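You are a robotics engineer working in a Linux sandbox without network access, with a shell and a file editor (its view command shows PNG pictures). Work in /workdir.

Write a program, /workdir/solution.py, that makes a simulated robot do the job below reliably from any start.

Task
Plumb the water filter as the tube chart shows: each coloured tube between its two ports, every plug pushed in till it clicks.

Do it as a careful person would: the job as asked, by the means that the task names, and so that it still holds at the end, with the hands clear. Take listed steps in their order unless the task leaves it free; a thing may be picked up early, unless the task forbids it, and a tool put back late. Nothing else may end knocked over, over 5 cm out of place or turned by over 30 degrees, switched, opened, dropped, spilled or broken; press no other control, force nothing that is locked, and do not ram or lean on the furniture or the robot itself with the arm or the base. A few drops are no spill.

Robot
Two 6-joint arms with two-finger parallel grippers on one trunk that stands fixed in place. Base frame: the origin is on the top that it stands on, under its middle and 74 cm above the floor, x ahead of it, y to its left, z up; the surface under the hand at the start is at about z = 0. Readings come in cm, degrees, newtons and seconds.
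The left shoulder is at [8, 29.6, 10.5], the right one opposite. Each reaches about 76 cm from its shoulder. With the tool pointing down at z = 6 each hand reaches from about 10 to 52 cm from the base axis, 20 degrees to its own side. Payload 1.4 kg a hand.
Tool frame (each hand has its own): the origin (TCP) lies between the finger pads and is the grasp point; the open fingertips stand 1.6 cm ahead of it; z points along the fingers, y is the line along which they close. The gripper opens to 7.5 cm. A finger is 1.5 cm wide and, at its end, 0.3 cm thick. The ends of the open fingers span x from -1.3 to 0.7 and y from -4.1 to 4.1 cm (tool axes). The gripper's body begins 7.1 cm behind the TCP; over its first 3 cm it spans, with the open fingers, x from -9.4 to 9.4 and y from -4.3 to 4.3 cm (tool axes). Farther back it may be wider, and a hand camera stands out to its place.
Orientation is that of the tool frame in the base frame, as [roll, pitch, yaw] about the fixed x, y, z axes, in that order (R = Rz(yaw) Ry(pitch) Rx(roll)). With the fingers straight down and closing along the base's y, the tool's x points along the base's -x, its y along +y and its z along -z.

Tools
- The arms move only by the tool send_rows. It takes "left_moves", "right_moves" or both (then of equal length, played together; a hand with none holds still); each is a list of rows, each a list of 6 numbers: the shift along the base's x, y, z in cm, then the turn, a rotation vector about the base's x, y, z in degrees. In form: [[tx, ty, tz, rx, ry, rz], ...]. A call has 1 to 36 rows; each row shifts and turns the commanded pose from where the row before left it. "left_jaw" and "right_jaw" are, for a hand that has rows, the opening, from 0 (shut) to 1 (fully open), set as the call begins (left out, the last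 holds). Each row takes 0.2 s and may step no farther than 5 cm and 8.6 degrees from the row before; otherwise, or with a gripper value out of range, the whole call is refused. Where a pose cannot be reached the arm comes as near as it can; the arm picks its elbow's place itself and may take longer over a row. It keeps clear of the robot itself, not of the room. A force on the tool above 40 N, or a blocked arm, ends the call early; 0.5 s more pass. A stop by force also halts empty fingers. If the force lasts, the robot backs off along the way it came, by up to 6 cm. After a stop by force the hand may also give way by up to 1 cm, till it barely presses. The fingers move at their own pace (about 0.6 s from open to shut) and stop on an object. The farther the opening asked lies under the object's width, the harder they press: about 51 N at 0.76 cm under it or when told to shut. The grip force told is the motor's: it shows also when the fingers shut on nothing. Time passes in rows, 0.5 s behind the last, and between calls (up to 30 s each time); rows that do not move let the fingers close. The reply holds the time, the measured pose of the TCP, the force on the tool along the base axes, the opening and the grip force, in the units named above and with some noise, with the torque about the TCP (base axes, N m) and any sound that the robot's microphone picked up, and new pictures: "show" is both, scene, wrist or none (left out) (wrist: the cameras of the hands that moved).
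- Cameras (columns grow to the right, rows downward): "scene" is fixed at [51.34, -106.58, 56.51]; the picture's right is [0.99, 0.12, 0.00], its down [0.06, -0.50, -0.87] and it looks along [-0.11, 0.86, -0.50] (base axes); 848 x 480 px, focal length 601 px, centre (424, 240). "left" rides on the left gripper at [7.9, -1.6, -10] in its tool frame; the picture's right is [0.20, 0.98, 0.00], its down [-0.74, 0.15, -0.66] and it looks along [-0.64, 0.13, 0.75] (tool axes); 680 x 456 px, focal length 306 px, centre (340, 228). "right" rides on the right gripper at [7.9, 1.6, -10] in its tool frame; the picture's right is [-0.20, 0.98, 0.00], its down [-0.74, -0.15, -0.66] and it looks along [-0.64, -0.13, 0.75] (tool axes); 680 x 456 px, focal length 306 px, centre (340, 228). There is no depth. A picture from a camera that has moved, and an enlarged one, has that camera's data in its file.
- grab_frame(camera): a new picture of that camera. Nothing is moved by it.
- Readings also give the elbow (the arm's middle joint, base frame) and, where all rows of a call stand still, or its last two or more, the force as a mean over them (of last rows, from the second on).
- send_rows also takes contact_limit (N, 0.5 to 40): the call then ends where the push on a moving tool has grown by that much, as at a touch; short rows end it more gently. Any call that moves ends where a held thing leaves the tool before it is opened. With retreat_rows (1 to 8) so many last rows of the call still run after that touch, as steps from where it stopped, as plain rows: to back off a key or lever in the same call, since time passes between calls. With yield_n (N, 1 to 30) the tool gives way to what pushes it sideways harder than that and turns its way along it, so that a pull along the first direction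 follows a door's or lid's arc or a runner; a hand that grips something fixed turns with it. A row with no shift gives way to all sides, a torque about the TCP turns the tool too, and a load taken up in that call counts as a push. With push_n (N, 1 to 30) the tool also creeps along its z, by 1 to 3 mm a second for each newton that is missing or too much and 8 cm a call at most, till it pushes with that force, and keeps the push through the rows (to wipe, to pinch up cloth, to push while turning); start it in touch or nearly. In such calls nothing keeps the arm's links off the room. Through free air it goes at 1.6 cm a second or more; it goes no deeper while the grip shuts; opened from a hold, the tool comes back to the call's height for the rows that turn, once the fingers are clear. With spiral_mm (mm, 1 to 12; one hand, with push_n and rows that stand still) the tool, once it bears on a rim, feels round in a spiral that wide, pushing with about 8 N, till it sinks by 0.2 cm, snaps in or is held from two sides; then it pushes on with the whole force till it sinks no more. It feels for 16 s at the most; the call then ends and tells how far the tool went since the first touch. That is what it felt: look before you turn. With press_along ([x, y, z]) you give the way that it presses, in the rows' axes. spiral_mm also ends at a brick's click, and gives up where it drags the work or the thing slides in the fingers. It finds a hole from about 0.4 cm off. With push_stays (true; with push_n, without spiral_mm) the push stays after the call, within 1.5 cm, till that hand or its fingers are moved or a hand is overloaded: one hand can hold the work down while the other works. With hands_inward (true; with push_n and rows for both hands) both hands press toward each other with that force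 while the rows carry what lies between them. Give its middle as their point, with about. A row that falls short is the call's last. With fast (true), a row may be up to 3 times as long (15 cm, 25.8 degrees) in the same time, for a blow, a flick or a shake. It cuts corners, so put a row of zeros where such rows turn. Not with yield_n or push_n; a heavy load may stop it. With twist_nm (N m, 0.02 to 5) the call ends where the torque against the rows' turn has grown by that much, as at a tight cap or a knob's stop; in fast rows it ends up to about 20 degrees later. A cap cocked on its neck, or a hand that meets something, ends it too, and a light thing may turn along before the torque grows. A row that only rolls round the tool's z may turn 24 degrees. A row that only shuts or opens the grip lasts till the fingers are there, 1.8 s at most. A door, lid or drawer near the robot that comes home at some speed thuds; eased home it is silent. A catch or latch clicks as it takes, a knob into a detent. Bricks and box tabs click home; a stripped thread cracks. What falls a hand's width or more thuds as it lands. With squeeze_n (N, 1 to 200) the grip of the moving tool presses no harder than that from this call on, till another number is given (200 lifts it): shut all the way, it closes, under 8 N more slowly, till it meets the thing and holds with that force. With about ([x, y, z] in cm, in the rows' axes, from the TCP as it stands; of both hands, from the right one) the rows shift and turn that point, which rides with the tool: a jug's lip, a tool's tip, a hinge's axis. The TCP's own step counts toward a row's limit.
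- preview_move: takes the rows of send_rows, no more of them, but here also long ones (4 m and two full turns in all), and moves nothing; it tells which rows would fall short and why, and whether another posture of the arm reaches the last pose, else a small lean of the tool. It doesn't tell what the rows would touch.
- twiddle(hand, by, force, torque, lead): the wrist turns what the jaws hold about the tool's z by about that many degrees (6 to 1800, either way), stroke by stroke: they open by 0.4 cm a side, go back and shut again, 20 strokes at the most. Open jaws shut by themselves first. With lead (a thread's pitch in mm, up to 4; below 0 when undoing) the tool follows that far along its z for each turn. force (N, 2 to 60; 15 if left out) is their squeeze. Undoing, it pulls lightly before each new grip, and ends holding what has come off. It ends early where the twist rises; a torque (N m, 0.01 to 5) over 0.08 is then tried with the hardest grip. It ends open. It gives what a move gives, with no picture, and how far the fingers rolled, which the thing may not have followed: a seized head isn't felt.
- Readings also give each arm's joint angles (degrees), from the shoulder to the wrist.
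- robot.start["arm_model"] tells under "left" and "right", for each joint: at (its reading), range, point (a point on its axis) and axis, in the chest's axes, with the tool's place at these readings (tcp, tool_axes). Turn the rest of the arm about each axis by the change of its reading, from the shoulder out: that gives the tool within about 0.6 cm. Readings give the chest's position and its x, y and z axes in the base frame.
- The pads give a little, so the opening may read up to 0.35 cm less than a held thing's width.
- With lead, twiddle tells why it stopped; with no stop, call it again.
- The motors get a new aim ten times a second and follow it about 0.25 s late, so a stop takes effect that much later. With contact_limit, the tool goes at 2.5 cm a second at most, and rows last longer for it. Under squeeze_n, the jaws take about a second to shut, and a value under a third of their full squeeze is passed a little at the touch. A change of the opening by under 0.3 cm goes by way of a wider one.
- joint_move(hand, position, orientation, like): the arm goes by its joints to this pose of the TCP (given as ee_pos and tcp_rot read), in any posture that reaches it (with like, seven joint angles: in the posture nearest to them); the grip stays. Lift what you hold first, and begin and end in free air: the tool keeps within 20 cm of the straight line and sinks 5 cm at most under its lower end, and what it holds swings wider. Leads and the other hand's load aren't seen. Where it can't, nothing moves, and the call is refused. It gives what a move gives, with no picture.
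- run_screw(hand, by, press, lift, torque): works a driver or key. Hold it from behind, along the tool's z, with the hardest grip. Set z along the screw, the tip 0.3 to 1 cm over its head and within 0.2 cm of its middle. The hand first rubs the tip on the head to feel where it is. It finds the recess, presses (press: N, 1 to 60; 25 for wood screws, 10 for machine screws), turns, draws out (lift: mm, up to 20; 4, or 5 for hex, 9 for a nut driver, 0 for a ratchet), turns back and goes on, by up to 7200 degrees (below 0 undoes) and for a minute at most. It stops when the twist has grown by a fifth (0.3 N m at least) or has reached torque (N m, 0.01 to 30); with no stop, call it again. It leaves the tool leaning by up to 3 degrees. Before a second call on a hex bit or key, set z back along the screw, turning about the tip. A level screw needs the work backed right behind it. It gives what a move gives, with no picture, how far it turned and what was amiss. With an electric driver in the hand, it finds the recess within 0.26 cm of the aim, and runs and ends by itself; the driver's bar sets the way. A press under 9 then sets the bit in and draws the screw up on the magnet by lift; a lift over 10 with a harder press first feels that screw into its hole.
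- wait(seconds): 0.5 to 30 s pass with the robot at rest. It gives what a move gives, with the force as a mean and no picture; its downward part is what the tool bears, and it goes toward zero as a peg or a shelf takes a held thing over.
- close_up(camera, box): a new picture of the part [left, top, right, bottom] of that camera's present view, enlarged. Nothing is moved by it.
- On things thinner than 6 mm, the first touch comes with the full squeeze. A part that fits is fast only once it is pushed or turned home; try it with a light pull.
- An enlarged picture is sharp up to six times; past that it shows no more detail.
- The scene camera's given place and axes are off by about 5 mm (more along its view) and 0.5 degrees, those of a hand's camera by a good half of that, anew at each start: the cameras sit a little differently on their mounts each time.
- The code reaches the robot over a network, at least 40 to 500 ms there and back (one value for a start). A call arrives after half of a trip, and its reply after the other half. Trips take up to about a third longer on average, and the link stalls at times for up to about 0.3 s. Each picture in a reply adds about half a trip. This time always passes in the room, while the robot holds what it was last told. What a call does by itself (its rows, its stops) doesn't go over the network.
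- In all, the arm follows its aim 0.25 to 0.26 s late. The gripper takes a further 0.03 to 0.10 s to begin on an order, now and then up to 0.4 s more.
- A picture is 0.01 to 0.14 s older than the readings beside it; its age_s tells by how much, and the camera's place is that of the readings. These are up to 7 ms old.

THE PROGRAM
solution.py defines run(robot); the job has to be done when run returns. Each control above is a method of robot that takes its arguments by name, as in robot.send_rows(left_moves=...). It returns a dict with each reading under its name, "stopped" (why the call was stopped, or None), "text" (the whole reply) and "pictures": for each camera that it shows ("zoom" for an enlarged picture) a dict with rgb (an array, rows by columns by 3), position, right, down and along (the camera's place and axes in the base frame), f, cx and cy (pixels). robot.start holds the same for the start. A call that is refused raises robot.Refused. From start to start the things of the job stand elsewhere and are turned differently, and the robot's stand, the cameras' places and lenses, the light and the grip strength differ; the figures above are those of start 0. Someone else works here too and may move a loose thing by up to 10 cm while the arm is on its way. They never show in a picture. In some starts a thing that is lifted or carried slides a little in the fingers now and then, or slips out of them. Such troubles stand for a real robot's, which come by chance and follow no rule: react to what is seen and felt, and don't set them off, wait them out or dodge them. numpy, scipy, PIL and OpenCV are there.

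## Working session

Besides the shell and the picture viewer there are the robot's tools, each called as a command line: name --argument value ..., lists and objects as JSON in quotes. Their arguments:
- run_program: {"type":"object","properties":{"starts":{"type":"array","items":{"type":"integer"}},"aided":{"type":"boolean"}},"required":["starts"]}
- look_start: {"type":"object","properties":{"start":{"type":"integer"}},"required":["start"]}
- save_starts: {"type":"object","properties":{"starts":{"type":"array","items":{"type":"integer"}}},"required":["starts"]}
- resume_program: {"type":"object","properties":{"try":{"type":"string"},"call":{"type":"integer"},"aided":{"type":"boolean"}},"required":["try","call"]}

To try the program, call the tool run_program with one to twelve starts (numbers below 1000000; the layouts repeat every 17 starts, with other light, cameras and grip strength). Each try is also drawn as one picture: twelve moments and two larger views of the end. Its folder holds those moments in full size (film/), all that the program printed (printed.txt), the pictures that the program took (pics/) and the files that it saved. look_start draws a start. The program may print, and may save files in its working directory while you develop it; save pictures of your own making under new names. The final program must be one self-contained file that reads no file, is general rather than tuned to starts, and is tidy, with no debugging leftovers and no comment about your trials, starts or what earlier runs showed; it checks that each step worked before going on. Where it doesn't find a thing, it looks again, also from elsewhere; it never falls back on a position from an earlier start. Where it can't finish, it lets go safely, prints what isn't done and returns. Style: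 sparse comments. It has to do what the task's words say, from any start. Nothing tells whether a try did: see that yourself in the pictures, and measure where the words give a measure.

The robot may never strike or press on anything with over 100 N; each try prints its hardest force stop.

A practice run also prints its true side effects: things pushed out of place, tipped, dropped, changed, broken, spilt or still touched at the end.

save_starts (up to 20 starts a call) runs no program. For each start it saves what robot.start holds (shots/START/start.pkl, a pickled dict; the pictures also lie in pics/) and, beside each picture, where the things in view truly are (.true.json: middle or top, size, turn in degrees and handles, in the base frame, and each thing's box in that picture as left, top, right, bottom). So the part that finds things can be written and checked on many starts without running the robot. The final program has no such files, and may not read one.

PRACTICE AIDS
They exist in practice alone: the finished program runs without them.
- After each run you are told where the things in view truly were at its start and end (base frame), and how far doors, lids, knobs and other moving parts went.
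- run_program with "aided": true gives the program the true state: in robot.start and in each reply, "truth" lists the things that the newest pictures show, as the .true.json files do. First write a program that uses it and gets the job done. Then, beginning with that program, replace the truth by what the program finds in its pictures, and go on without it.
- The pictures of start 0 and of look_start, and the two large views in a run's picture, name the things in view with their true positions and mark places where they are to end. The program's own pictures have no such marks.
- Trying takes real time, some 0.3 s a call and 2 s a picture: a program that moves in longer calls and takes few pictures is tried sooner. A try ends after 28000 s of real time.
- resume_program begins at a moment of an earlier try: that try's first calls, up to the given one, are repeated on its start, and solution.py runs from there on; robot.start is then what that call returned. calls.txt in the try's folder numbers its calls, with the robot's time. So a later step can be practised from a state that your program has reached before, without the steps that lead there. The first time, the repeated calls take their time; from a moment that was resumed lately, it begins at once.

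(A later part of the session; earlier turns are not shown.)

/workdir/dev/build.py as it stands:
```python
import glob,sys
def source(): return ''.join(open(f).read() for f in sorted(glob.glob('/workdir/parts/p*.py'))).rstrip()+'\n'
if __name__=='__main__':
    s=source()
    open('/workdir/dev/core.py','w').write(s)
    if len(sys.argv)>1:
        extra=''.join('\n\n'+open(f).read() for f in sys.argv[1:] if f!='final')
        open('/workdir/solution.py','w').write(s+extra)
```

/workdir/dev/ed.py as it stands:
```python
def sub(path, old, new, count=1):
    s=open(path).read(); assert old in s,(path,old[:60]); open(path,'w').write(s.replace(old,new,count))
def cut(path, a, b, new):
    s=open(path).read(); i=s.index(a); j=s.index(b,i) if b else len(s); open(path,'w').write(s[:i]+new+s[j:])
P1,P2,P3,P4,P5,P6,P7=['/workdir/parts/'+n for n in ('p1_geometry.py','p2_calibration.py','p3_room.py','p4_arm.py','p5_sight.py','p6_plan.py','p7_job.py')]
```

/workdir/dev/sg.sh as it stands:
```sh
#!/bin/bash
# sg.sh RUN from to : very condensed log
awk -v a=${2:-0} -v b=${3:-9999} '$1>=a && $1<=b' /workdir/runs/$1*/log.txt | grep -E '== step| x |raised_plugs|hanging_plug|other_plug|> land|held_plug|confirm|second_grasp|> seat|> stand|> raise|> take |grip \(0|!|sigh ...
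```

View /workdir/pics/a.png

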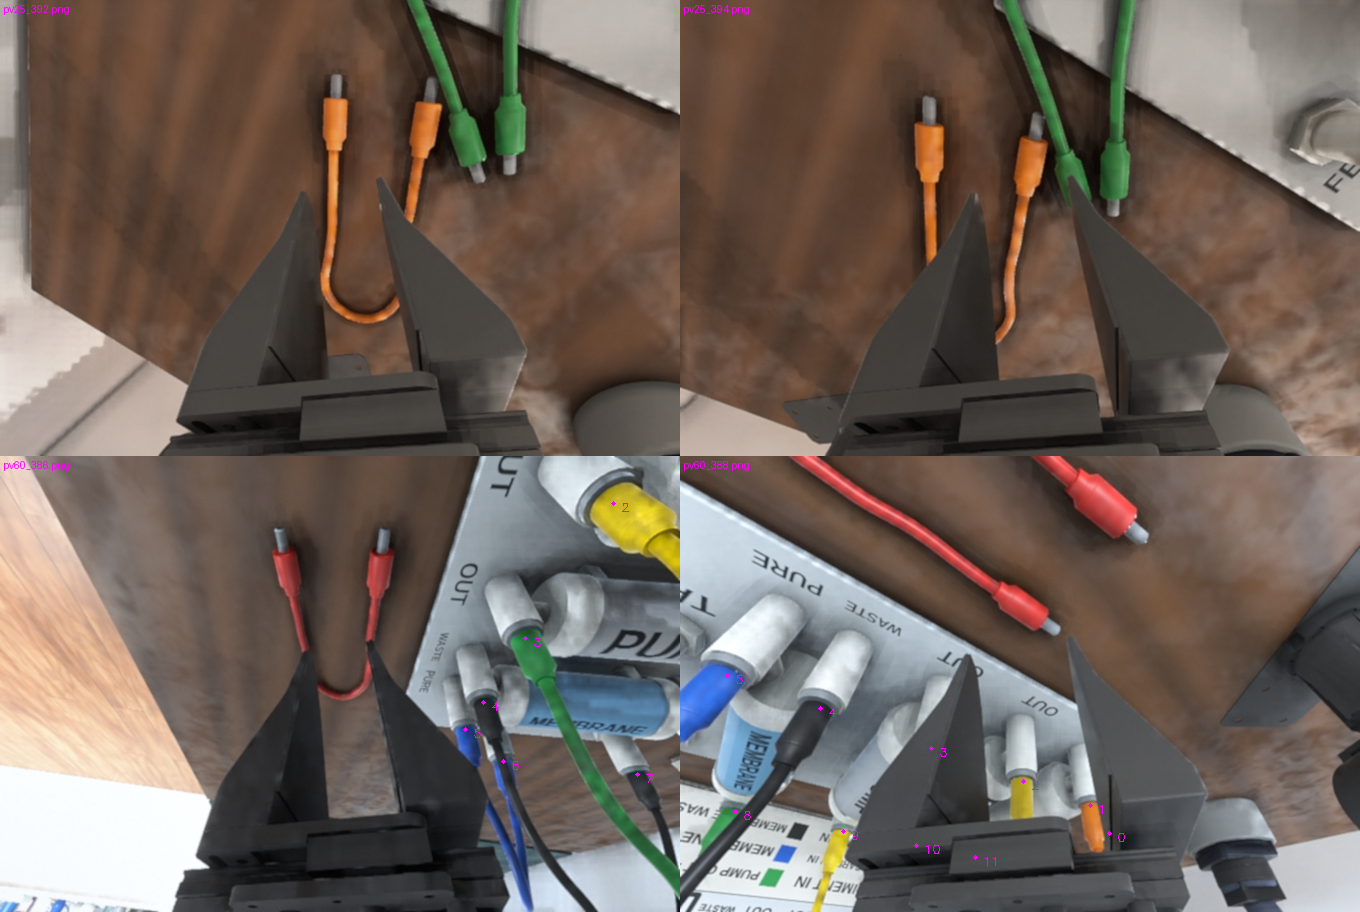

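```bash
cd /workdir/dev; python3 - <<'E'
import glob,re,collections
C=collections.defaultdict(list)
for f in glob.glob('../runs/03[1-8]*/log.txt'):
    cur=None
    for l in open(f):
        if '> take (' in l:
            m=re.search(r'\) (-?[\d.]+) (-?[\d.]+) (-?[\d.]+) ',l); cur=[float(x) for x in m.groups()]
        elif '== step' in l: cur=None
        elif cur and 'grip (0.00)' in l:
            g=float(l.split('=')[1].split()[0]); C[abs(cur[2])].append((g,cur[0],f.split('/')[2])); cur=None
for k in sorted(C):
    bad=[c for c in C[k] if not 1.1<c[0]<1.6]; print(k,len(C[k]),len(bad),bad[:12])
E
```

```text
0.0 798 13 [(0.0, 110.0, '033_start68'), (0.0, 90.0, '036_start98'), (0.0, 135.0, '033_start71'), (0.0, 125.0, '038_start125'), (0.0, 120.0, '038_start125'), (0.01, 125.0, '038_start125'), (0.0, 125.0, '038_start125'), (0.01, 125.0, '038_start125'), (0.01, -95.0, '031_start57'), (0.01, 120.0, '031_start57'), (0.14, -100.0, '031_start57'), (0.0, -90.0, '031_start57')]
10.0 56 0 []
20.0 36 1 [(0.0, 75.0, '038_start125')]
30.0 29 1 [(0.0, 115.0, '037_start143')]
40.0 24 4 [(2.57, -85.0, '038_start160'), (2.35, -80.0, '038_start121'), (2.55, -85.0, '031_start58'), (2.52, -85.0, '037_start133')]
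```

```bash
cd /workdir/dev; python3 build.py wrap.py
```

```text
(no output)
```

run_program --starts '[125,159,176,153,166,156,128,177,141,157,130,127]' --aided true

```text
start 125: the program ran to its end; ended at 1236 s after 518 calls; force stops 0; side effects: none; picture: runs/041_start125/film.png
truly, at the start (base frame, cm): red tube middle [63.7, -44.1, 0.4]; red tube plug middle [57.8, -36.9, 0.8], turned 27.0 degrees; red tube plug middle [62.5, -34.9, 0.8], turned -161.0 degrees; orange tube middle [19.0, 16.0, 0.4]; orange tube plug middle [27.2, 10.1, 0.8], turned -122.0 degrees; orange tube plug middle [29.0, 14.9, 0.8], turned 80.0 degrees; yellow tube middle [57.5, -49.3, 0.4]; yellow tube plug middle [49.5, -43.2, 0.8], turned 42.0 degrees; yellow tube plug middle [53.6, -40.0, 0.8], turned -147.0 degrees; green tube middle [9.6, 2.0, 0.6]; green tube plug middle [4.9, -7.0, 0.7], turned 168.0 degrees; green tube plug middle [9.4, -8.1, 0.7], turned 165.0 degrees; blue tube middle [13.3, 2.4, 0.8]; blue tube plug middle [20.0, -0.7, 0.8], turned 60.0 degrees; blue tube plug middle [20.2, 4.7, 0.8], turned 90.0 degrees; black tube middle [74.6, -31.2, 0.4]
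truly, at the end (base frame, cm): red tube middle [32.0, -2.0, 15.2]; red tube plug middle [24.8, -4.6, 6.9], turned -14.0 degrees; red tube plug middle [38.7, 1.0, 6.9], turned -23.0 degrees; orange tube middle [35.9, -8.0, 15.7]; orange tube plug middle [43.9, -3.7, 6.9], turned 146.0 degrees; orange tube plug middle [27.4, -11.6, 6.9], turned 161.0 degrees; yellow tube middle [41.1, -12.7, 15.7]; yellow tube plug middle [32.6, -16.3, 6.9], turned -22.0 degrees; yellow tube plug middle [49.1, -8.4, 6.9], turned -34.0 degrees; green tube middle [46.7, -17.8, 15.8]; green tube plug middle [55.0, -13.8, 6.9], turned 136.0 degrees; green tube plug middle [37.8, -21.0, 6.9], turned 139.0 degrees; blue tube middle [48.4, -27.6, 13.7]; blue tube plug middle [51.8, -27.1, 6.9], turned 69.0 degrees; blue tube plug middle [45.0, -27.6, 6.9], turned 68.0 degrees; black tube middle [51.1, -21.3, 15.8]
All tubes are plugged in.
time 1236 calls 518 cpu 65 real 2560 mem 215

start 159: the program ran to its end; ended at 1159 s after 606 calls; force stops 0; side effects: none; picture: runs/041_start159/film.png
truly, at the start (base frame, cm): red tube middle [63.7, -44.1, 0.4]; red tube plug middle [57.8, -36.9, 0.8], turned 27.0 degrees; red tube plug middle [62.5, -34.9, 0.8], turned -161.0 degrees; orange tube middle [19.0, 16.0, 0.4]; orange tube plug middle [27.2, 10.1, 0.8], turned -122.0 degrees; orange tube plug middle [29.0, 14.9, 0.8], turned 80.0 degrees; yellow tube middle [57.5, -49.3, 0.4]; yellow tube plug middle [49.5, -43.2, 0.8], turned 42.0 degrees; yellow tube plug middle [53.6, -40.0, 0.8], turned -147.0 degrees; green tube middle [9.6, 2.0, 0.6]; green tube plug middle [4.9, -7.0, 0.7], turned 168.0 degrees; green tube plug middle [9.4, -8.1, 0.7], turned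 165.0 degrees; blue tube middle [13.3, 2.4, 0.8]; black tube middle [74.6, -31.2, 0.4]; black tube plug middle [67.7, -23.6, 0.8], turned 32.0 degrees; black tube plug middle [72.3, -21.2, 0.8], turned -157.0 degrees
truly, at the end (base frame, cm): red tube middle [32.0, -2.0, 15.2]; red tube plug middle [24.8, -4.5, 6.9], turned -10.0 degrees; red tube plug middle [38.7, 1.0, 6.9], turned -25.0 degrees; orange tube middle [35.9, -8.0, 15.7]; orange tube plug middle [43.9, -3.7, 6.9], turned 148.0 degrees; orange tube plug middle [27.4, -11.6, 6.9], turned 163.0 degrees; yellow tube middle [41.1, -12.7, 15.7]; yellow tube plug middle [32.6, -16.3, 6.9], turned -26.0 degrees; yellow tube plug middle [49.1, -8.4, 6.9], turned -33.0 degrees; green tube middle [46.6, -17.7, 15.8]; green tube plug middle [55.0, -13.8, 6.9], turned 140.0 degrees; green tube plug middle [37.8, -21.0, 6.9], turned 140.0 degrees; blue tube middle [48.1, -27.7, 13.7]; blue tube plug middle [51.8, -27.2, 7.0], turned 55.0 degrees; blue tube plug middle [45.1, -27.6, 6.9], turned 60.0 degrees; black tube middle [51.1, -21.3, 15.8]
blue tube: it lies out of reach
blue tube: the fingers closed behind its plug
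blue tube: the fingers missed its plug
All tubes are plugged in.
time 1158 calls 606 cpu 72 real 2513 mem 216

start 176: the program ran to its end; ended at 1006 s after 495 calls; force stops 0; side effects: none; picture: runs/041_start176/film.png
truly, at the start (base frame, cm): red tube middle [63.7, -44.1, 0.4]; red tube plug middle [57.8, -36.9, 0.8], turned 27.0 degrees; red tube plug middle [62.5, -34.9, 0.8], turned -161.0 degrees; orange tube middle [19.0, 16.0, 0.4]; orange tube plug middle [27.2, 10.1, 0.8], turned -122.0 degrees; orange tube plug middle [29.0, 14.9, 0.8], turned 80.0 degrees; yellow tube middle [57.5, -49.3, 0.4]; yellow tube plug middle [49.5, -43.2, 0.8], turned 42.0 degrees; yellow tube plug middle [53.6, -40.0, 0.8], turned -147.0 degrees; green tube middle [9.6, 2.0, 0.6]; green tube plug middle [9.4, -8.1, 0.7], turned 165.0 degrees; blue tube middle [13.3, 2.4, 0.8]; blue tube plug middle [20.0, -0.7, 0.8], turned 60.0 degrees; blue tube plug middle [20.2, 4.7, 0.8], turned 90.0 degrees; black tube middle [74.6, -31.2, 0.4]; black tube plug middle [67.7, -23.6, 0.8], turned 32.0 degrees
truly, at the end (base frame, cm): red tube middle [32.0, -2.0, 15.2]; red tube plug middle [24.8, -4.6, 6.9], turned -8.0 degrees; red tube plug middle [38.7, 1.0, 6.9], turned -20.0 degrees; orange tube middle [35.8, -8.0, 15.7]; orange tube plug middle [43.9, -3.7, 6.9], turned 149.0 degrees; orange tube plug middle [27.4, -11.6, 6.9], turned 155.0 degrees; yellow tube middle [41.1, -12.6, 15.7]; yellow tube plug middle [32.6, -16.3, 6.9], turned -27.0 degrees; yellow tube plug middle [49.1, -8.4, 6.9], turned -34.0 degrees; green tube middle [46.1, -17.1, 15.8]; green tube plug middle [37.8, -21.0, 6.9], turned -51.0 degrees; green tube plug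 middle [55.0, -13.8, 6.9], turned -46.0 degrees; blue tube middle [48.5, -27.1, 13.7]; blue tube plug middle [45.1, -27.6, 6.9], turned -121.0 degrees; blue tube plug middle [51.8, -27.1, 6.9], turned -110.0 degrees; black tube middle [51.1, -21.3, 15.8]
All tubes are plugged in.
time 1006 calls 495 cpu 64 real 2168 mem 214

start 153: the program ran to its end; ended at 1173 s after 520 calls; force stops 0; side effects: none; picture: runs/041_start153/film.png
truly, at the start (base frame, cm): red tube middle [57.6, -50.6, 0.4]; red tube plug middle [50.1, -45.1, 0.8], turned 41.0 degrees; red tube plug middle [54.3, -41.9, 0.8], turned -147.0 degrees; orange tube middle [17.2, 17.8, 0.4]; orange tube plug middle [20.6, 8.3, 0.8], turned -156.0 degrees; orange tube plug middle [24.8, 11.3, 0.8], turned 46.0 degrees; yellow tube middle [48.8, -55.0, 0.4]; yellow tube plug middle [40.8, -48.8, 0.8], turned 42.0 degrees; yellow tube plug middle [44.9, -45.7, 0.8], turned -147.0 degrees; green tube middle [-7.3, -6.5, 0.4]; green tube plug middle [2.1, -10.4, 0.8], turned 59.0 degrees; blue tube middle [8.1, 1.9, 0.5]; blue tube plug middle [12.5, -4.0, 0.8], turned -127.0 degrees; blue tube plug middle [15.3, 0.4, 0.8], turned 61.0 degrees; black tube middle [70.3, -37.0, 0.4]; black tube plug middle [60.6, -33.7, 0.8], turned 61.0 degrees
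truly, at the end (base frame, cm): red tube middle [20.8, -13.7, 15.2]; red tube plug middle [13.5, -15.7, 6.9], turned -26.0 degrees; red tube plug middle [27.8, -11.3, 6.9], turned -37.0 degrees; orange tube middle [24.2, -19.9, 15.7]; orange tube plug middle [32.6, -16.4, 6.9], turned 143.0 degrees; orange tube plug middle [15.5, -22.9, 6.9], turned 135.0 degrees; yellow tube middle [29.0, -25.0, 15.7]; yellow tube plug middle [20.3, -28.0, 6.9], turned -55.0 degrees; yellow tube plug middle [37.4, -21.5, 6.9], turned -50.0 degrees; green tube middle [34.1, -30.4, 15.8]; green tube plug middle [42.8, -27.3, 6.9], turned 122.0 degrees; green tube plug middle [25.1, -33.1, 6.9], turned 115.0 degrees; blue tube middle [35.4, -40.1, 13.7]; blue tube plug middle [31.9, -40.3, 6.9], turned -135.0 degrees; blue tube plug middle [38.7, -40.3, 6.9], turned -122.0 degrees; black tube middle [38.5, -35.1, 15.8]
black tube: the hand was stopped
black tube: the hand was stopped
green tube: the fingers missed its plug
green tube: the fingers missed its plug
All tubes are plugged in.
time 1172 calls 520 cpu 81 real 2349 mem 212

start 166: the program ran to its end; ended at 993 s after 436 calls; force stops 0; side effects: none; picture: runs/041_start166/film.png
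truly, at the start (base frame, cm): red tube middle [63.1, -38.7, 0.4]; red tube plug middle [54.7, -34.6, 0.8], turned 52.0 degrees; red tube plug middle [58.3, -30.8, 0.8], turned -137.0 degrees; orange tube middle [18.4, 19.4, 0.4]; orange tube plug middle [23.5, 10.7, 0.8], turned -145.0 degrees; orange tube plug middle [27.1, 14.4, 0.8], turned 56.0 degrees; yellow tube middle [47.0, -40.4, 0.4]; yellow tube plug middle [36.9, -41.6, 0.8], turned 87.0 degrees; yellow tube plug middle [37.7, -36.4, 0.8], turned -102.0 degrees; green tube middle [-2.3, -7.0, 0.4]; green tube plug middle [5.9, -13.1, 0.8], turned -117.0 degrees; green tube plug middle [7.8, -8.3, 0.8], turned 74.0 degrees; blue tube middle [12.0, 11.4, 0.5]; blue tube plug middle [14.4, 4.5, 0.8], turned -143.0 degrees; blue tube plug middle [18.4, 7.9, 0.8], turned 44.0 degrees; black tube middle [71.5, -30.5, 0.4]
truly, at the end (base frame, cm): red tube middle [31.7, -1.5, 15.2]; red tube plug middle [24.5, -3.7, 6.9], turned -14.0 degrees; red tube plug middle [38.6, 1.2, 6.9], turned -25.0 degrees; orange tube middle [35.3, -7.6, 15.7]; orange tube plug middle [43.5, -3.8, 6.9], turned 153.0 degrees; orange tube plug middle [26.7, -10.8, 6.9], turned 155.0 degrees; yellow tube middle [40.3, -12.5, 15.7]; yellow tube plug middle [31.6, -15.8, 6.9], turned -33.0 degrees; yellow tube plug middle [48.5, -8.7, 6.9], turned -39.0 degrees; green tube middle [45.6, -17.8, 15.8]; green tube plug middle [54.2, -14.4, 6.9], turned 133.0 degrees; green tube plug middle [36.6, -20.7, 6.9], turned 139.0 degrees; blue tube middle [47.0, -27.4, 13.7]; blue tube plug middle [43.6, -27.7, 6.9], turned -126.0 degrees; blue tube plug middle [50.4, -27.5, 6.9], turned -112.0 degrees; black tube middle [50.1, -22.4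, 15.8]
All tubes are plugged in.
time 992 calls 436 cpu 54 real 2116 mem 212

start 156: the program ran to its end; ended at 990 s after 456 calls; force stops 0; side effects: none; picture: runs/041_start156/film.png
truly, at the start (base frame, cm): red tube middle [65.0, -42.4, 0.4]; red tube plug middle [57.7, -36.6, 0.8], turned 39.0 degrees; red tube plug middle [61.9, -33.6, 0.8], turned -149.0 degrees; orange tube middle [24.5, 25.5, 0.4]; orange tube plug middle [26.4, 15.6, 0.8], turned -165.0 degrees; orange tube plug middle [31.0, 17.9, 0.8], turned 37.0 degrees; yellow tube middle [55.7, -52.8, 0.4]; yellow tube plug middle [48.7, -45.5, 0.8], turned 33.0 degrees; yellow tube plug middle [53.3, -43.0, 0.8], turned -156.0 degrees; green tube middle [6.7, 6.1, 0.4]; green tube plug middle [9.6, -3.8, 0.8], turned -154.0 degrees; green tube plug middle [14.0, -1.1, 0.8], turned 37.0 degrees; blue tube middle [16.1, 10.8, 0.5]; black tube middle [75.1, -32.0, 0.4]; black tube plug middle [65.0, -30.2, 0.8], turned 70.0 degrees; black tube plug middle [67.2, -25.5, 0.8], turned -119.0 degrees
truly, at the end (base frame, cm): red tube middle [28.5, -5.9, 15.2]; red tube plug middle [20.9, -7.5, 6.9], turned 11.0 degrees; red tube plug middle [35.4, -3.5, 6.9], turned -30.0 degrees; orange tube middle [31.6, -12.2, 15.7]; orange tube plug middle [40.0, -8.8, 6.9], turned 139.0 degrees; orange tube plug middle [22.7, -14.8, 6.9], turned 158.0 degrees; yellow tube middle [36.2, -17.4, 15.7]; yellow tube plug middle [27.3, -20.0, 6.9], turned -26.0 degrees; yellow tube plug middle [44.6, -14.1, 6.9], turned -38.0 degrees; green tube middle [41.1, -22.9, 15.8]; green tube plug middle [49.9, -20.1, 6.9], turned 131.0 degrees; green tube plug middle [32.0, -25.3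, 6.9], turned 130.0 degrees; blue tube middle [41.9, -32.6, 13.7]; blue tube plug middle [38.5, -32.7, 6.9], turned -116.0 degrees; blue tube plug middle [45.3, -32.9, 6.9], turned -113.0 degrees; black tube middle [45.3, -27.8, 15.8]
All tubes are plugged in.
time 990 calls 456 cpu 64 real 2078 mem 212

start 128: the program ran to its end; ended at 877 s after 441 calls; force stops 0; side effects: none; picture: runs/041_start128/film.png
truly, at the start (base frame, cm): red tube middle [67.9, -39.8, 1.0]; red tube plug middle [58.9, -37.4, 0.8], turned -101.0 degrees; red tube plug middle [61.0, -33.8, 0.7], turned -115.0 degrees; orange tube middle [29.5, 25.4, 0.4]; orange tube plug middle [30.2, 15.4, 0.8], turned -171.0 degrees; orange tube plug middle [35.1, 17.1, 0.8], turned 30.0 degrees; yellow tube middle [55.6, -53.0, 0.4]; yellow tube plug middle [51.1, -43.9, 0.8], turned 16.0 degrees; yellow tube plug middle [56.2, -42.9, 0.8], turned -173.0 degrees; green tube middle [10.1, 8.4, 0.4]; green tube plug middle [10.5, -1.8, 0.8], turned -169.0 degrees; blue tube middle [20.5, 13.8, 0.5]; black tube middle [72.5, -36.6, 0.6]; black tube plug middle [65.9, -29.0, 0.8], turned -124.0 degrees; black tube plug middle [69.5, -26.8, 0.7], turned -149.0 degrees; water filter unit middle [35.7, -17.0, 3.0], turned -42.0 degrees
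truly, at the end (base frame, cm): red tube middle [26.5, -6.5, 15.2]; red tube plug middle [19.3, -9.0, 6.9], turned 4.0 degrees; red tube plug middle [33.1, -3.4, 6.9], turned -26.0 degrees; orange tube middle [30.5, -12.4, 15.7]; orange tube plug middle [38.4, -8.1, 6.9], turned 148.0 degrees; orange tube plug middle [21.9, -16.0, 6.9], turned 167.0 degrees; yellow tube middle [35.6, -17.0, 15.7]; yellow tube plug middle [27.2, -20.7, 6.9], turned -34.0 degrees; yellow tube plug middle [43.6, -12.7, 6.9], turned -42.0 degrees; green tube middle [41.2, -22.0, 15.8]; green tube plug middle [49.6, -18.0, 6.9], turned 128.0 degrees; green tube plug middle [32.4, -25.3, 6.9], turned 134.0 degrees; blue tube middle [43.2, -31.9, 13.7]; blue tube plug middle [46.5, -31.3, 6.9], turned 119.0 degrees; blue tube plug middle [39.8, -32.0, 6.9], turned 126.0 degrees; black tube middle [45.9, -26.2, 15.8]
All tubes are plugged in.
time 877 calls 441 cpu 61 real 1940 mem 213

start 177: the program ran to its end; ended at 1046 s after 455 calls; force stops 0; side effects: none; picture: runs/041_start177/film.png
truly, at the start (base frame, cm): red tube middle [66.7, -41.0, 0.4]; red tube plug middle [58.7, -36.1, 0.8], turned 46.0 degrees; red tube plug middle [62.6, -32.6, 0.8], turned -142.0 degrees; orange tube middle [21.3, 21.0, 0.4]; orange tube plug middle [27.0, 12.6, 0.8], turned -141.0 degrees; orange tube plug middle [30.4, 16.5, 0.8], turned 60.0 degrees; yellow tube middle [61.2, -48.3, 0.4]; yellow tube plug middle [51.6, -45.1, 0.8], turned 61.0 degrees; yellow tube plug middle [54.5, -40.7, 0.8], turned -128.0 degrees; green tube middle [4.8, 9.8, 0.4]; green tube plug middle [8.6, 0.3, 0.8], turned -149.0 degrees; green tube plug middle [12.7, 3.4, 0.8],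 turned 43.0 degrees; blue tube middle [15.0, 10.3, 0.5]; blue tube plug middle [19.7, 4.7, 0.8], turned -124.0 degrees; blue tube plug middle [22.3, 9.3, 0.8], turned 64.0 degrees; black tube middle [75.0, -34.0, 0.4]
truly, at the end (base frame, cm): red tube middle [25.6, -7.8, 15.2]; red tube plug middle [18.6, -10.9, 6.9], turned 4.0 degrees; red tube plug middle [32.0, -4.3, 6.9], turned -19.0 degrees; orange tube middle [29.9, -13.4, 15.7]; orange tube plug middle [37.5, -8.6, 6.9], turned 151.0 degrees; orange tube plug middle [21.7, -17.7, 6.9], turned 164.0 degrees; yellow tube middle [35.4, -17.7, 15.7]; yellow tube plug middle [27.2, -22.0, 6.9], turned -30.0 degrees; yellow tube plug middle [43.0, -12.8, 6.9], turned -37.0 degrees; green tube middle [41.3, -22.2, 15.8]; green tube plug middle [49.4, -17.7, 6.9], turned 131.0 degrees; green tube plug middle [32.8, -26.2, 6.9], turned 127.0 degrees; blue tube middle [44.0, -31.5, 13.7]; blue tube plug middle [40.6, -32.3, 6.9], turned -116.0 degrees; blue tube plug middle [47.3, -31.3, 6.9], turned -114.0 degrees; black tube middle [46.3, -26.1, 15.8]
All tubes are plugged in.
time 1046 calls 455 cpu 60 real 2178 mem 212

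start 141: the program ran to its end; ended at 863 s after 434 calls; force stops 0; side effects: none; picture: runs/041_start141/film.png
truly, at the start (base frame, cm): red tube middle [37.0, -66.4, 0.4]; red tube plug middle [34.4, -57.5, 0.8], turned 3.0 degrees; red tube plug middle [39.6, -57.5, 0.8], turned 175.0 degrees; orange tube middle [46.5, 13.5, 0.4]; orange tube plug middle [44.1, 3.7, 0.8], turned 171.0 degrees; orange tube plug middle [49.3, 3.8, 0.8], turned 12.0 degrees; yellow tube middle [23.9, -66.6, 0.4]; yellow tube plug middle [22.2, -56.7, 0.8], turned -1.0 degrees; yellow tube plug middle [27.4, -57.2, 0.8], turned 170.0 degrees; green tube plug middle [28.5, 1.2, 0.8], turned -15.0 degrees; blue tube middle [39.2, 8.2, 0.5]; blue tube plug middle [34.1, 3.0, 0.8], turned 152.0 degrees; blue tube plug middle [38.9, 0.9, 0.8], turned -20.0 degrees; black tube middle [46.7, -66.7, 0.4]; black tube plug middle [42.9, -57.2, 0.8], turned 12.0 degrees; black tube plug middle [48.1, -56.5, 0.8], turned -177.0 degrees
truly, at the end (base frame, cm): red tube middle [39.1, -13.6, 15.3]; red tube plug middle [45.4, -17.7, 6.9], turned 85.0 degrees; red tube plug middle [32.7, -10.1, 6.9], turned 88.0 degrees; orange tube middle [36.8, -20.3, 15.8]; orange tube plug middle [28.6, -16.3, 6.9], turned -95.0 degrees; orange tube plug middle [44.8, -24.7, 6.9], turned -107.0 degrees; yellow tube middle [36.2, -27.2, 15.7]; yellow tube plug middle [44.2, -31.7, 6.9], turned 66.0 degrees; yellow tube plug middle [28.0, -23.3, 6.9], turned 68.0 degrees; green tube middle [35.5, -34.7, 15.8]; green tube plug middle [27.4, -30.3, 6.9], turned -114.0 degrees; green tube plug middle [43.5, -39.7, 6.9], turned -125.0 degrees; blue tube middle [29.0, -42.5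, 13.7]; blue tube plug middle [26.5, -40.1, 6.9], turned -153.0 degrees; blue tube plug middle [31.0, -45.2, 6.9], turned -155.0 degrees; black tube middle [35.1, -41.0, 15.8]
All tubes are plugged in.
time 863 calls 434 cpu 69 real 1953 mem 212

start 157: the program ran to its end; ended at 965 s after 458 calls; force stops 0; side effects: none; picture: runs/041_start157/film.png
truly, at the start (base frame, cm): red tube middle [37.4, -65.8, 0.4]; red tube plug middle [33.8, -57.2, 0.8], turned 10.0 degrees; red tube plug middle [39.0, -56.6, 0.8], turned -178.0 degrees; orange tube middle [47.0, 11.6, 0.4]; orange tube plug middle [46.1, 1.6, 0.8], turned 180.0 degrees; orange tube plug middle [51.2, 2.5, 0.8], turned 21.0 degrees; yellow tube middle [19.6, -54.6, 0.4]; yellow tube plug middle [15.1, -45.6, 0.8], turned 16.0 degrees; yellow tube plug middle [20.2, -44.5, 0.8], turned -173.0 degrees; green tube middle [16.1, 5.1, 0.4]; green tube plug middle [15.9, -5.1, 0.8], turned -171.0 degrees; green tube plug middle [21.0, -3.8, 0.8], turned 20.0 degrees; blue tube middle [34.2, 8.2, 0.5]; blue tube plug middle [33.8, 0.9, 0.8], turned -167.0 degrees; blue tube plug middle [38.8, 2.5, 0.8], turned 21.0 degrees; black tube middle [49.6, -66.0, 0.4]
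truly, at the end (base frame, cm): red tube middle [40.1, -12.5, 15.3]; red tube plug middle [46.8, -15.8, 6.9], turned 80.0 degrees; red tube plug middle [33.3, -9.6, 6.9], turned 95.0 degrees; orange tube middle [38.6, -19.2, 15.8]; orange tube plug middle [29.9, -16.3, 6.9], turned -100.0 degrees; orange tube plug middle [47.0, -22.8, 6.9], turned -99.0 degrees; yellow tube middle [38.7, -26.3, 15.7]; yellow tube plug middle [47.1, -29.8, 6.9], turned 72.0 degrees; yellow tube plug middle [30.1, -23.3, 6.9], turned 83.0 degrees; green tube middle [39.0, -33.7, 15.8]; green tube plug middle [30.3, -30.3, 6.9], turned -120.0 degrees; green tube plug middle [47.4, -37.8, 6.9], turned -114.0 degrees; blue tube middle [33.2, -42.3, 13.7]; blue tube plug middle [30.5, -40.2, 6.9], turned -148.0 degrees; blue tube plug middle [35.6, -44.7, 6.9], turned -148.0 degrees; black tube middle [39.2, -40.0, 15.8]
All tubes are plugged in.
time 964 calls 458 cpu 65 real 2085 mem 212

start 130: the program ran to its end; ended at 927 s after 473 calls; force stops 0; side effects: none; picture: runs/041_start130/film.png
truly, at the start (base frame, cm): red tube middle [64.6, -44.1, 0.4]; red tube plug middle [55.7, -41.4, 0.8], turned 61.0 degrees; red tube plug middle [58.6, -37.1, 0.8], turned -128.0 degrees; orange tube middle [26.2, 21.8, 0.4]; orange tube plug middle [29.1, 12.1, 0.8], turned -159.0 degrees; orange tube plug middle [33.5, 14.8, 0.8], turned 42.0 degrees; yellow tube middle [42.2, -50.8, 0.4]; yellow tube plug middle [32.1, -51.3, 0.8], turned 82.0 degrees; yellow tube plug middle [33.2, -46.2, 0.8], turned -107.0 degrees; green tube middle [6.4, 4.0, 0.4]; green tube plug middle [7.4, -6.2, 0.8], turned -165.0 degrees; green tube plug middle [12.3, -4.3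, 0.8], turned 27.0 degrees; blue tube middle [11.8, 11.4, 0.5]; blue tube plug middle [13.8, 4.4, 0.8], turned -147.0 degrees; blue tube plug middle [18.0, 7.5, 0.8], turned 41.0 degrees; black tube middle [72.2, -33.4, 0.4]
truly, at the end (base frame, cm): red tube middle [28.4, -3.9, 15.2]; red tube plug middle [21.0, -6.1, 6.9], turned 7.0 degrees; red tube plug middle [35.1, -1.0, 6.9], turned -27.0 degrees; orange tube middle [32.0, -9.9, 15.7]; orange tube plug middle [40.1, -5.9, 6.9], turned 143.0 degrees; orange tube plug middle [23.3, -13.2, 6.9], turned 161.0 degrees; yellow tube middle [37.0, -14.7, 15.7]; yellow tube plug middle [28.4, -18.1, 6.9], turned -23.0 degrees; yellow tube plug middle [45.1, -10.8, 6.9], turned -33.0 degrees; green tube middle [42.3, -19.9, 15.8]; green tube plug middle [50.9, -16.3, 6.9], turned 133.0 degrees; green tube plug middle [33.4, -22.9, 6.9], turned 130.0 degrees; blue tube middle [43.9, -30.0, 13.7]; blue tube plug middle [47.3, -29.5, 6.9], turned 114.0 degrees; blue tube plug middle [40.5, -29.9, 6.9], turned 121.0 degrees; black tube middle [48.0, -25.9, 15.1]
blue tube: the hand was stopped
All tubes are plugged in.
time 927 calls 473 cpu 67 real 2072 mem 212

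start 127: the program ran to its end; ended at 998 s after 521 calls; force stops 0; side effects: none; picture: runs/041_start127/film.png
truly, at the start (base frame, cm): red tube middle [40.2, -66.8, 0.4]; red tube plug middle [34.9, -59.2, 0.8], turned 22.0 degrees; red tube plug middle [39.8, -57.6, 0.8], turned -166.0 degrees; orange tube middle [48.2, 7.4, 0.4]; orange tube plug middle [44.4, -1.9, 0.8], turned 163.0 degrees; orange tube plug middle [49.6, -2.5, 0.8], turned 4.0 degrees; yellow tube middle [15.4, -61.5, 0.4]; yellow tube plug middle [16.8, -51.5, 0.8], turned -19.0 degrees; yellow tube plug middle [21.6, -53.5, 0.8], turned 152.0 degrees; green tube middle [13.9, -4.3, 0.4]; green tube plug middle [14.1, -14.5, 0.8], turned -169.0 degrees; green tube plug middle [19.1, -13.0, 0.8], turned 22.0 degrees; blue tube middle [40.4, 7.1, 0.5]; blue tube plug middle [34.9, 2.4, 0.8], turned 147.0 degrees; blue tube plug middle [39.4, -0.1, 0.8], turned -25.0 degrees; black tube middle [54.2, -66.1, 0.4]
truly, at the end (base frame, cm): red tube middle [39.9, -14.1, 15.3]; red tube plug middle [46.4, -17.6, 6.9], turned 80.0 degrees; red tube plug middle [33.2, -10.9, 6.9], turned 107.0 degrees; orange tube middle [38.0, -20.7, 15.8]; orange tube plug middle [29.6, -17.4, 6.9], turned -103.0 degrees; orange tube plug middle [46.3, -24.6, 6.9], turned -106.0 degrees; yellow tube middle [38.0, -27.6, 15.7]; yellow tube plug middle [46.2, -31.6, 6.9], turned 73.0 degrees; yellow tube plug middle [29.5, -24.4, 6.9], turned 69.0 degrees; green tube middle [37.8, -35.2, 15.8]; green tube plug middle [29.3, -31.4, 6.9], turned -130.0 degrees; green tube plug middle [46.1, -39.6, 6.9], turned -129.0 degrees; blue tube middle [31.8, -43.5, 13.7]; blue tube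 plug middle [29.1, -41.3, 6.9], turned -151.0 degrees; blue tube plug middle [34.0, -46.0, 6.9], turned -151.0 degrees; black tube middle [37.8, -41.4, 15.8]
All tubes are plugged in.
time 998 calls 521 cpu 67 real 2244 mem 212
```

```bash
cd /workdir/dev; W=200 ./sg.sh 041_start130 | tail -60; cat ../runs/041_start130/printed.txt | tail -20
```

```text
319 == step orange []
321 > take (orange ([29.37 11.51 0.75] [0.53 -0.85 0. ] 0.97) -115.00 0.00 0.00 
324 confirm ([29.53 11.43 0.75] [0.5 -0.86 0. ] [0.98]) | [29.1, 12.1, 0.8]t90 [33.5, 14.8, 0.8]t90
327 < grip (0.00) = 1.32 
332 ! ['the right forearm leant on something, up to 7 N'] F [0.0, -0.3, 2.4] at [27.89, -38.27, 1.83]
333 ! ['the right forearm leant on something, up to 9 N'] F [2.1, 0.8, 2.9] at [27.65, -38.33, 1.67]
334 ! ['the right forearm leant on something, up to 8 N'] F [3.8, -0.6, 5.0] at [27.9, -38.68, 1.89]
335 ! ['the right forearm leant on something, up to 8 N'] F [0.1, -0.2, -1.0] at [22.84, -38.23, 6.82]
335 == step orange []
337 > take (orange ([28.02 -39.84 0.75] [0.75 0.66 0. ] 0.97) -41.00 0.00 0.00 
339 confirm ([28. -39.81 0.75] [0.73 0.68 0. ] [0.76]) | [28.3, -39.0, 0.8]t90 [25.3, -35.8, 0.8]t90
342 < grip (0.00) = 1.32 
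345 > seat (orange 10 190.00 (3.50 3.90))
346 < sight_hole (orange 10) = [40.55 -6.87 6.1 ] off [0.01 -0.21 0. ] 
347 < held_plug = (([-0.42 -0. 1.4 ] [-0.66 0. 0.75]) 1.33) from [-0.26 -0. 1.41] th -40.7 -> -41.0 [36.8, -3.4, 12.2]t1 [34.7, -7.0, 10.0]t11 
347 > land (orange [40.55 -6.87 6.1 ] 190.00 [-0.52 0.42 -0. ])
349 < hanging_plug = ([37.74 -10.01 8.78] [0.07 0.04 -1. ] 0.50) [39.8, -5.6, 10.7]t0 [37.4, -9.0, 8.5]t11 
349 < other_plug (orange) = [37.74 -10.01 0. ] 
356 < hanging_plug = ([37.88 -9.91 8.35] [-0. 0.06 -1. ] 0.40) [40.2, -5.9, 7.5]t1 [37.7, -9.0, 8.2]t7 
356 < other_plug (orange [37.83 -9.93 8.5 ]) = [37.88 -9.91 0. ] 
357 ! ['heard: snap'] F [0.0, 0.9, 19.8] at [39.34, -6.25, 7.77]
362 == step orange [(10)]
366 < hanging_plug = ([37.95 -10.01 8.67] [-0.02 0.13 -0.99] 0.75) [40.2, -5.9, 6.9]t1 [37.7, -9.1, 8.2]t7 
366 second_grasp (2.11 -40.00 310.00 210.00)
368 confirm ([38.05 -10.17 8.64] [-0.02 0.13 -0.99] [0.64]) | [40.2, -5.9, 6.9]t1 [37.7, -9.1, 8.2]t7
371 < grip (0.00) = 1.33 
372 > seat (orange 1 210.00 (1.50 3.00))
373 < sight_hole (orange 1) = [23.58 -14.08 6.1 ] off [-0.04 -0.25 -0. ] 
374 < held_plug = (([-0.42 -0. 1.29] [-0.62 0. 0.78]) 1.31) from [-0.21 -0. 1.21] th -39.8 -> -38.6 [40.1, -5.9, 6.9]t2 [20.6, -12.3, 9.8]t1 
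378 ! ['heard: snap'] F [1.0, 0.8, 19.2] at [22.37, -13.95, 7.84]
383 == step red []
386 > take (red ([55.85 -42.55 0.75] [-0.83 0.56 0. ] 0.98) 115.00 0.00 0.00 
388 confirm ([55.85 -42.69 0.75] [-0.82 0.57 0. ] [0.58]) | [55.7, -41.4, 0.8]t90 [58.6, -37.1, 0.8]t90
393 < grip (0.00) = 1.29 
400 == step red []
402 > take (red ([31.77 -30.5 0.75] [-0.5 0.87 0. ] 0.88) 90.00 0.00 0.00 
404 confirm ([31.69 -30.34 0.75] [-0.5 0.87 0. ] [0.92]) | [25.5, -33.2, 0.8]t90 [31.4, -29.1, 0.8]t90
409 < grip (0.00) = 1.32 
415 == step red []
417 > take (red ([34.68 -39.12 0.75] [0.61 0.79 0. ] 0.98) -41.00 0.00 0.00 
419 confirm ([34.74 -39.02 0.75] [0.61 0.79 0. ] [0.72]) | [29.3, -34.3, 0.8]t90 [35.0, -38.1, 0.8]t90
422 < grip (0.00) = 1.31 
425 > seat (red 11 200.00 (3.50 3.90))
426 < sight_hole (red 11) = [35.63 -2.02 6.1 ] off [0.07 -0.28 0. ] 
427 < held_plug = (([-0.48 -0. 1.56] [-0.66 0. 0.75]) 1.25) from [-0.26 0. 1.48] th -41.1 -> -41.4 [30.1, -2.8, 10.5]t12 [31.5, 0.9, 12.3]t2 
427 > land (red [35.63 -2.02 6.1 ] 200.00 [-1.03 0.73 -0. ])
429 < hanging_plug = ([33.01 -5.13 9.02] [0.09 0.13 -0.99] 0.49) [32.6, -4.0, 8.9]t11 [34.3, -0.4, 10.6]t0 
429 < other_plug (red) = [33.01 -5.13 0. ] 
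441 < hanging_plug = ([33.07 -5.17 8.42] [-0.03 0.15 -0.99] 0.39) [32.9, -4.2, 8.3]t12 [35.2, -1.0, 7.5]t1 
441 < other_plug (red [33.14 -5.18 8.5 ]) = [33.07 -5.17 0. ] 
442 ! ['heard: snap'] F [0.2, 0.9, 19.9] at [34.12, -1.42, 7.95]
447 == step red [(11)]
451 < hanging_plug = ([33.08 -5.99 8.56] [-0.05 0.08 -1. ] 0.71) [32.7, -5.1, 8.1]t7 [35.1, -1.0, 6.9]t1 
451 second_grasp (1.54 -40.00 320.00 240.00)
453 confirm ([33.19 -6.1 8.54] [-0.05 0.08 -1. ] [0.62]) | [32.7, -5.1, 8.1]t7 [35.1, -1.0, 6.9]t1
456 < grip (0.00) = 1.32 
457 > seat (red 0 240.00 (1.50 3.00))
458 < sight_hole (red 0) = [21.36 -6.91 6.1 ] off [-0.03 -0.18 0. ] 
459 < held_plug = (([-0.57 -0. 1.48] [-0.67 0. 0.75]) 1.40) from [-0.36 0. 1.4 ] th -40.3 -> -41.8 [18.2, -6.8, 9.5]t3 [35.1, -1.0, 6.9]t1 
464 ! ['heard: snap'] F [1.2, 1.7, 18.1] at [20.22, -7.32, 7.75]
blue tube: the hand was stopped
All tubes are plugged in.
time 927 calls 473 cpu 67 real 2072 mem 212
```

View /workdir/runs/041_start130/film.png

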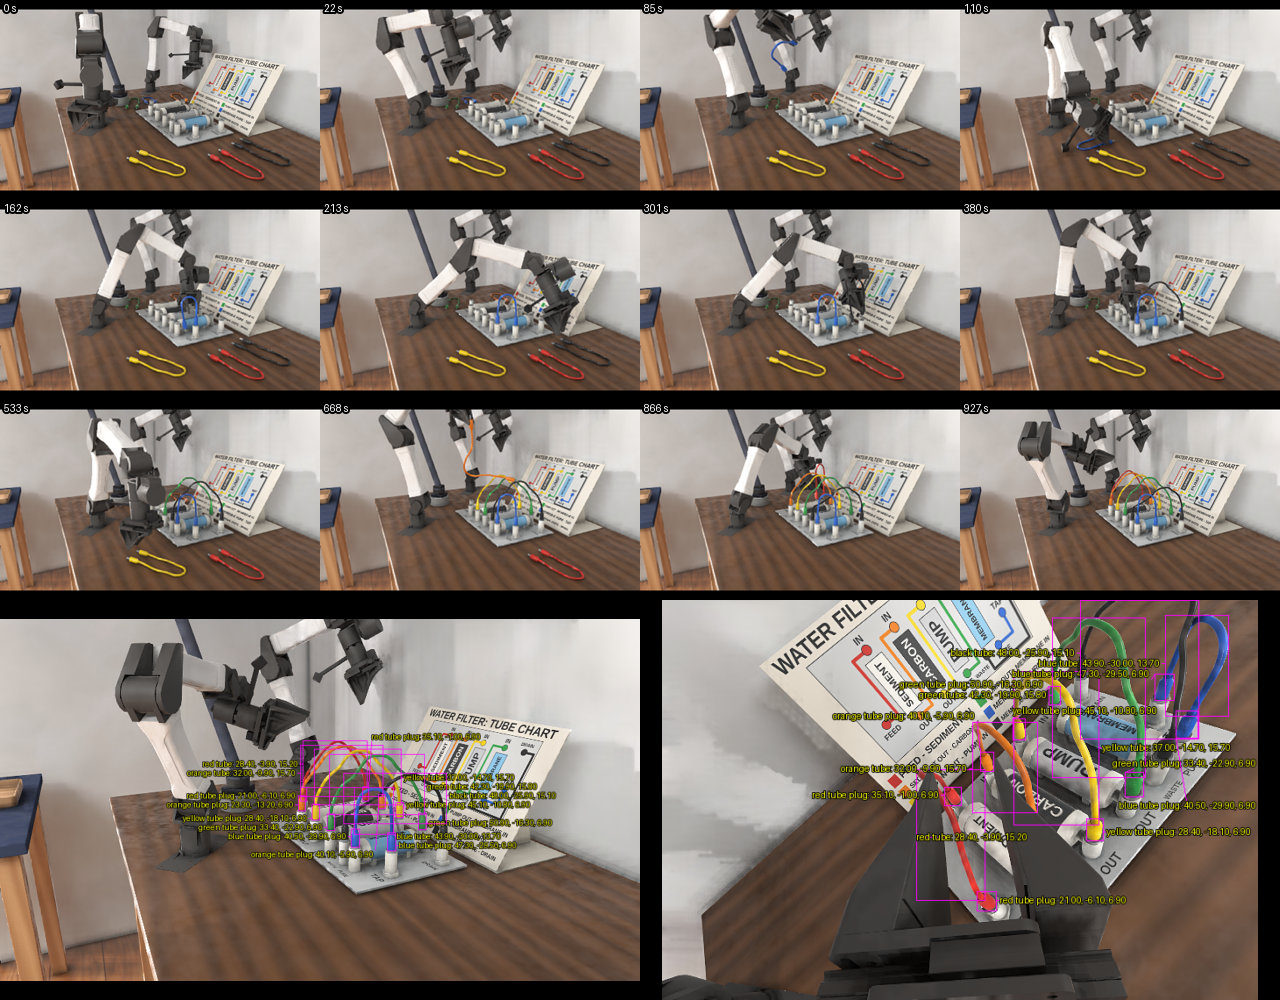

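```bash
cd /workdir/dev; W=200 ./sg.sh 041_start130 | grep -n -i -A14 "step black" | head -90; grep -c "leant" ../runs/04[1]_start*/log.txt ../runs/03[5-8]_start*/log.txt 2>/dev/null | grep -v ":0"
```

```text
28:90 == step black []
29-92 > take (black ([62.73 -31.48 0.75] [-0.84 0.54 0. ] 0.66) 125.00 0.00 10.00 
30-94 confirm ([62.82 -31.61 0.75] [-0.86 0.51 0. ] [0.6]) from ([62.73 -31.48 0.75] [-0.84 0.54 0. ]) 
31-97 < grip (0.00) = 1.31 
32-101 ! ["right hand out of reach, approached as far as the arm can: row 1 (row 1: the arm would meet the robot's body; short by 0.9 cm and 0.0 degrees)"] F [-0.2, 0.2, 0.5] at [22.5, -42.21, 3.14]
33-102 ! ["right hand out of reach, approached as far as the arm can: row 1 (row 1: the arm would meet the robot's body; short by 0.9 cm and 0.0 degrees)"] F [0.1, 0.6, 0.0] at [22.5, -42.21, 3.13]
34:104 == step black []
35-106 > take (black ([22.77 -35.27 0.75] [-0.98 0.18 0. ] 0.72) 90.00 0.00 0.00 
36-108 confirm ([22.89 -35.38 0.75] [-0.99 0.15 0. ] [0.73]) from ([22.77 -35.27 0.75] [-0.98 0.18 0. ]) 
37-112 < grip (0.00) = 1.33 
38:118 == step black []
39-120 > take (black ([32.14 -38.97 0.75] [0.59 0.81 0. ] 0.62) -41.00 0.00 0.00 
40-122 confirm ([32.16 -38.89 0.75] [0.59 0.81 0. ] [0.51]) from ([32.14 -38.97 0.75] [0.59 0.81 0. ]) 
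41-125 < grip (0.00) = 1.31 
42-127 > seat (black 7 170.00 (3.50 3.90))
43-128 < sight_hole (black 7) = [55.89 -21.97 6.1 ] off [-0.02 -0.13 0. ] 
44-129 < held_plug = (([-0.38 -0. 1.39] [-0.66 -0. 0.75]) 1.13) from [-0.21 -0. 1.4 ] th -40.7 -> -41.0 
45-129 < held_plug = (([-0.36 -0. 1.35] [-0.66 -0. 0.76]) 1.12) from [-0.89 0. 0.72] th -60.7 -> -40.9 
46-129 < held_plug = (([0.08 -0. 1.13] [-0.8 0. 0.6]) 0.43) from [-0.06 0. 1.44] th -60.7 -> -52.9 
47-129 < held_plug = (([-0.36 -0. 1.35] [-0.66 -0. 0.75]) 1.12) from [-0.27 0. 1.26] th -20.7 -> -41.1 
48-129 < held_plug = (([-0.09 -0. 2.25] [-0.34 -0. 0.94]) 0.82) from [0.56 0. 1.98] th -20.7 -> -19.8 
49-150 ! ['heard: snap'] F [-0.7, 0.5, 20.7] at [54.82, -20.79, 7.48]
50:155 == step black [(7)]
51-159 < hanging_plug = ([52.63 -24.59 4.78] [0.16 0.05 -0.98] 0.63) 
52-159 second_grasp (0.36 -30.00 270.00 160.00)
53-161 confirm ([52.63 -24.77 4.77] [0.16 0.05 -0.98] [0.48]) from ([52.63 -24.59 4.78] [0.16 0.05 -0.98]) 
54-166 < grip (0.00) = 1.33 
55-167 > seat (black 4 160.00 (1.50 3.00))
56-168 < sight_hole (black 4) = [37.72 -28. 6.1 ] off [-0.19 -0.04 -0. ] 
57-169 < held_plug = (([-0.42 -0. 1.98] [-0.69 0. 0.73]) 0.92) from [-0.38 -0. 1.36] th -30.1 -> -43.3 
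58-169 < held_plug = (([-1.83 0. 0.31] [-0.87 -0. 0.5 ]) 0.54) from [-1.18 0. 0.82] th -50.1 -> -60.0 
59-169 < held_plug = (([-0.18 -0. 2.1 ] [-0.58 -0. 0.82]) 1.28) from [-0.23 0. 1.37] th -50.1 -> -35.4 
60-169 < held_plug = (([-0.04 0. 1.28] [0. -0. 1.]) 0.52) from [-0.47 0. 1.23] th -10.1 -> 0.1 
61-169 < held_plug = (([0.85 -0. 1.84] [-0.24 -0. 0.97]) 0.97) from [0.48 0. 1.78] th -10.1 -> -14.0 
62-177 ! ['heard: snap'] F [0.6, 0.2, 18.6] at [36.66, -26.61, 8.3]
63-182 == step green []
64-184 > take (green ([12.31 -4.37 0.75] [0.36 -0.93 0. ] 0.86) 125.00 0.00 0.00 
../runs/041_start130/log.txt:4
../runs/037_start143/log.txt:4
```

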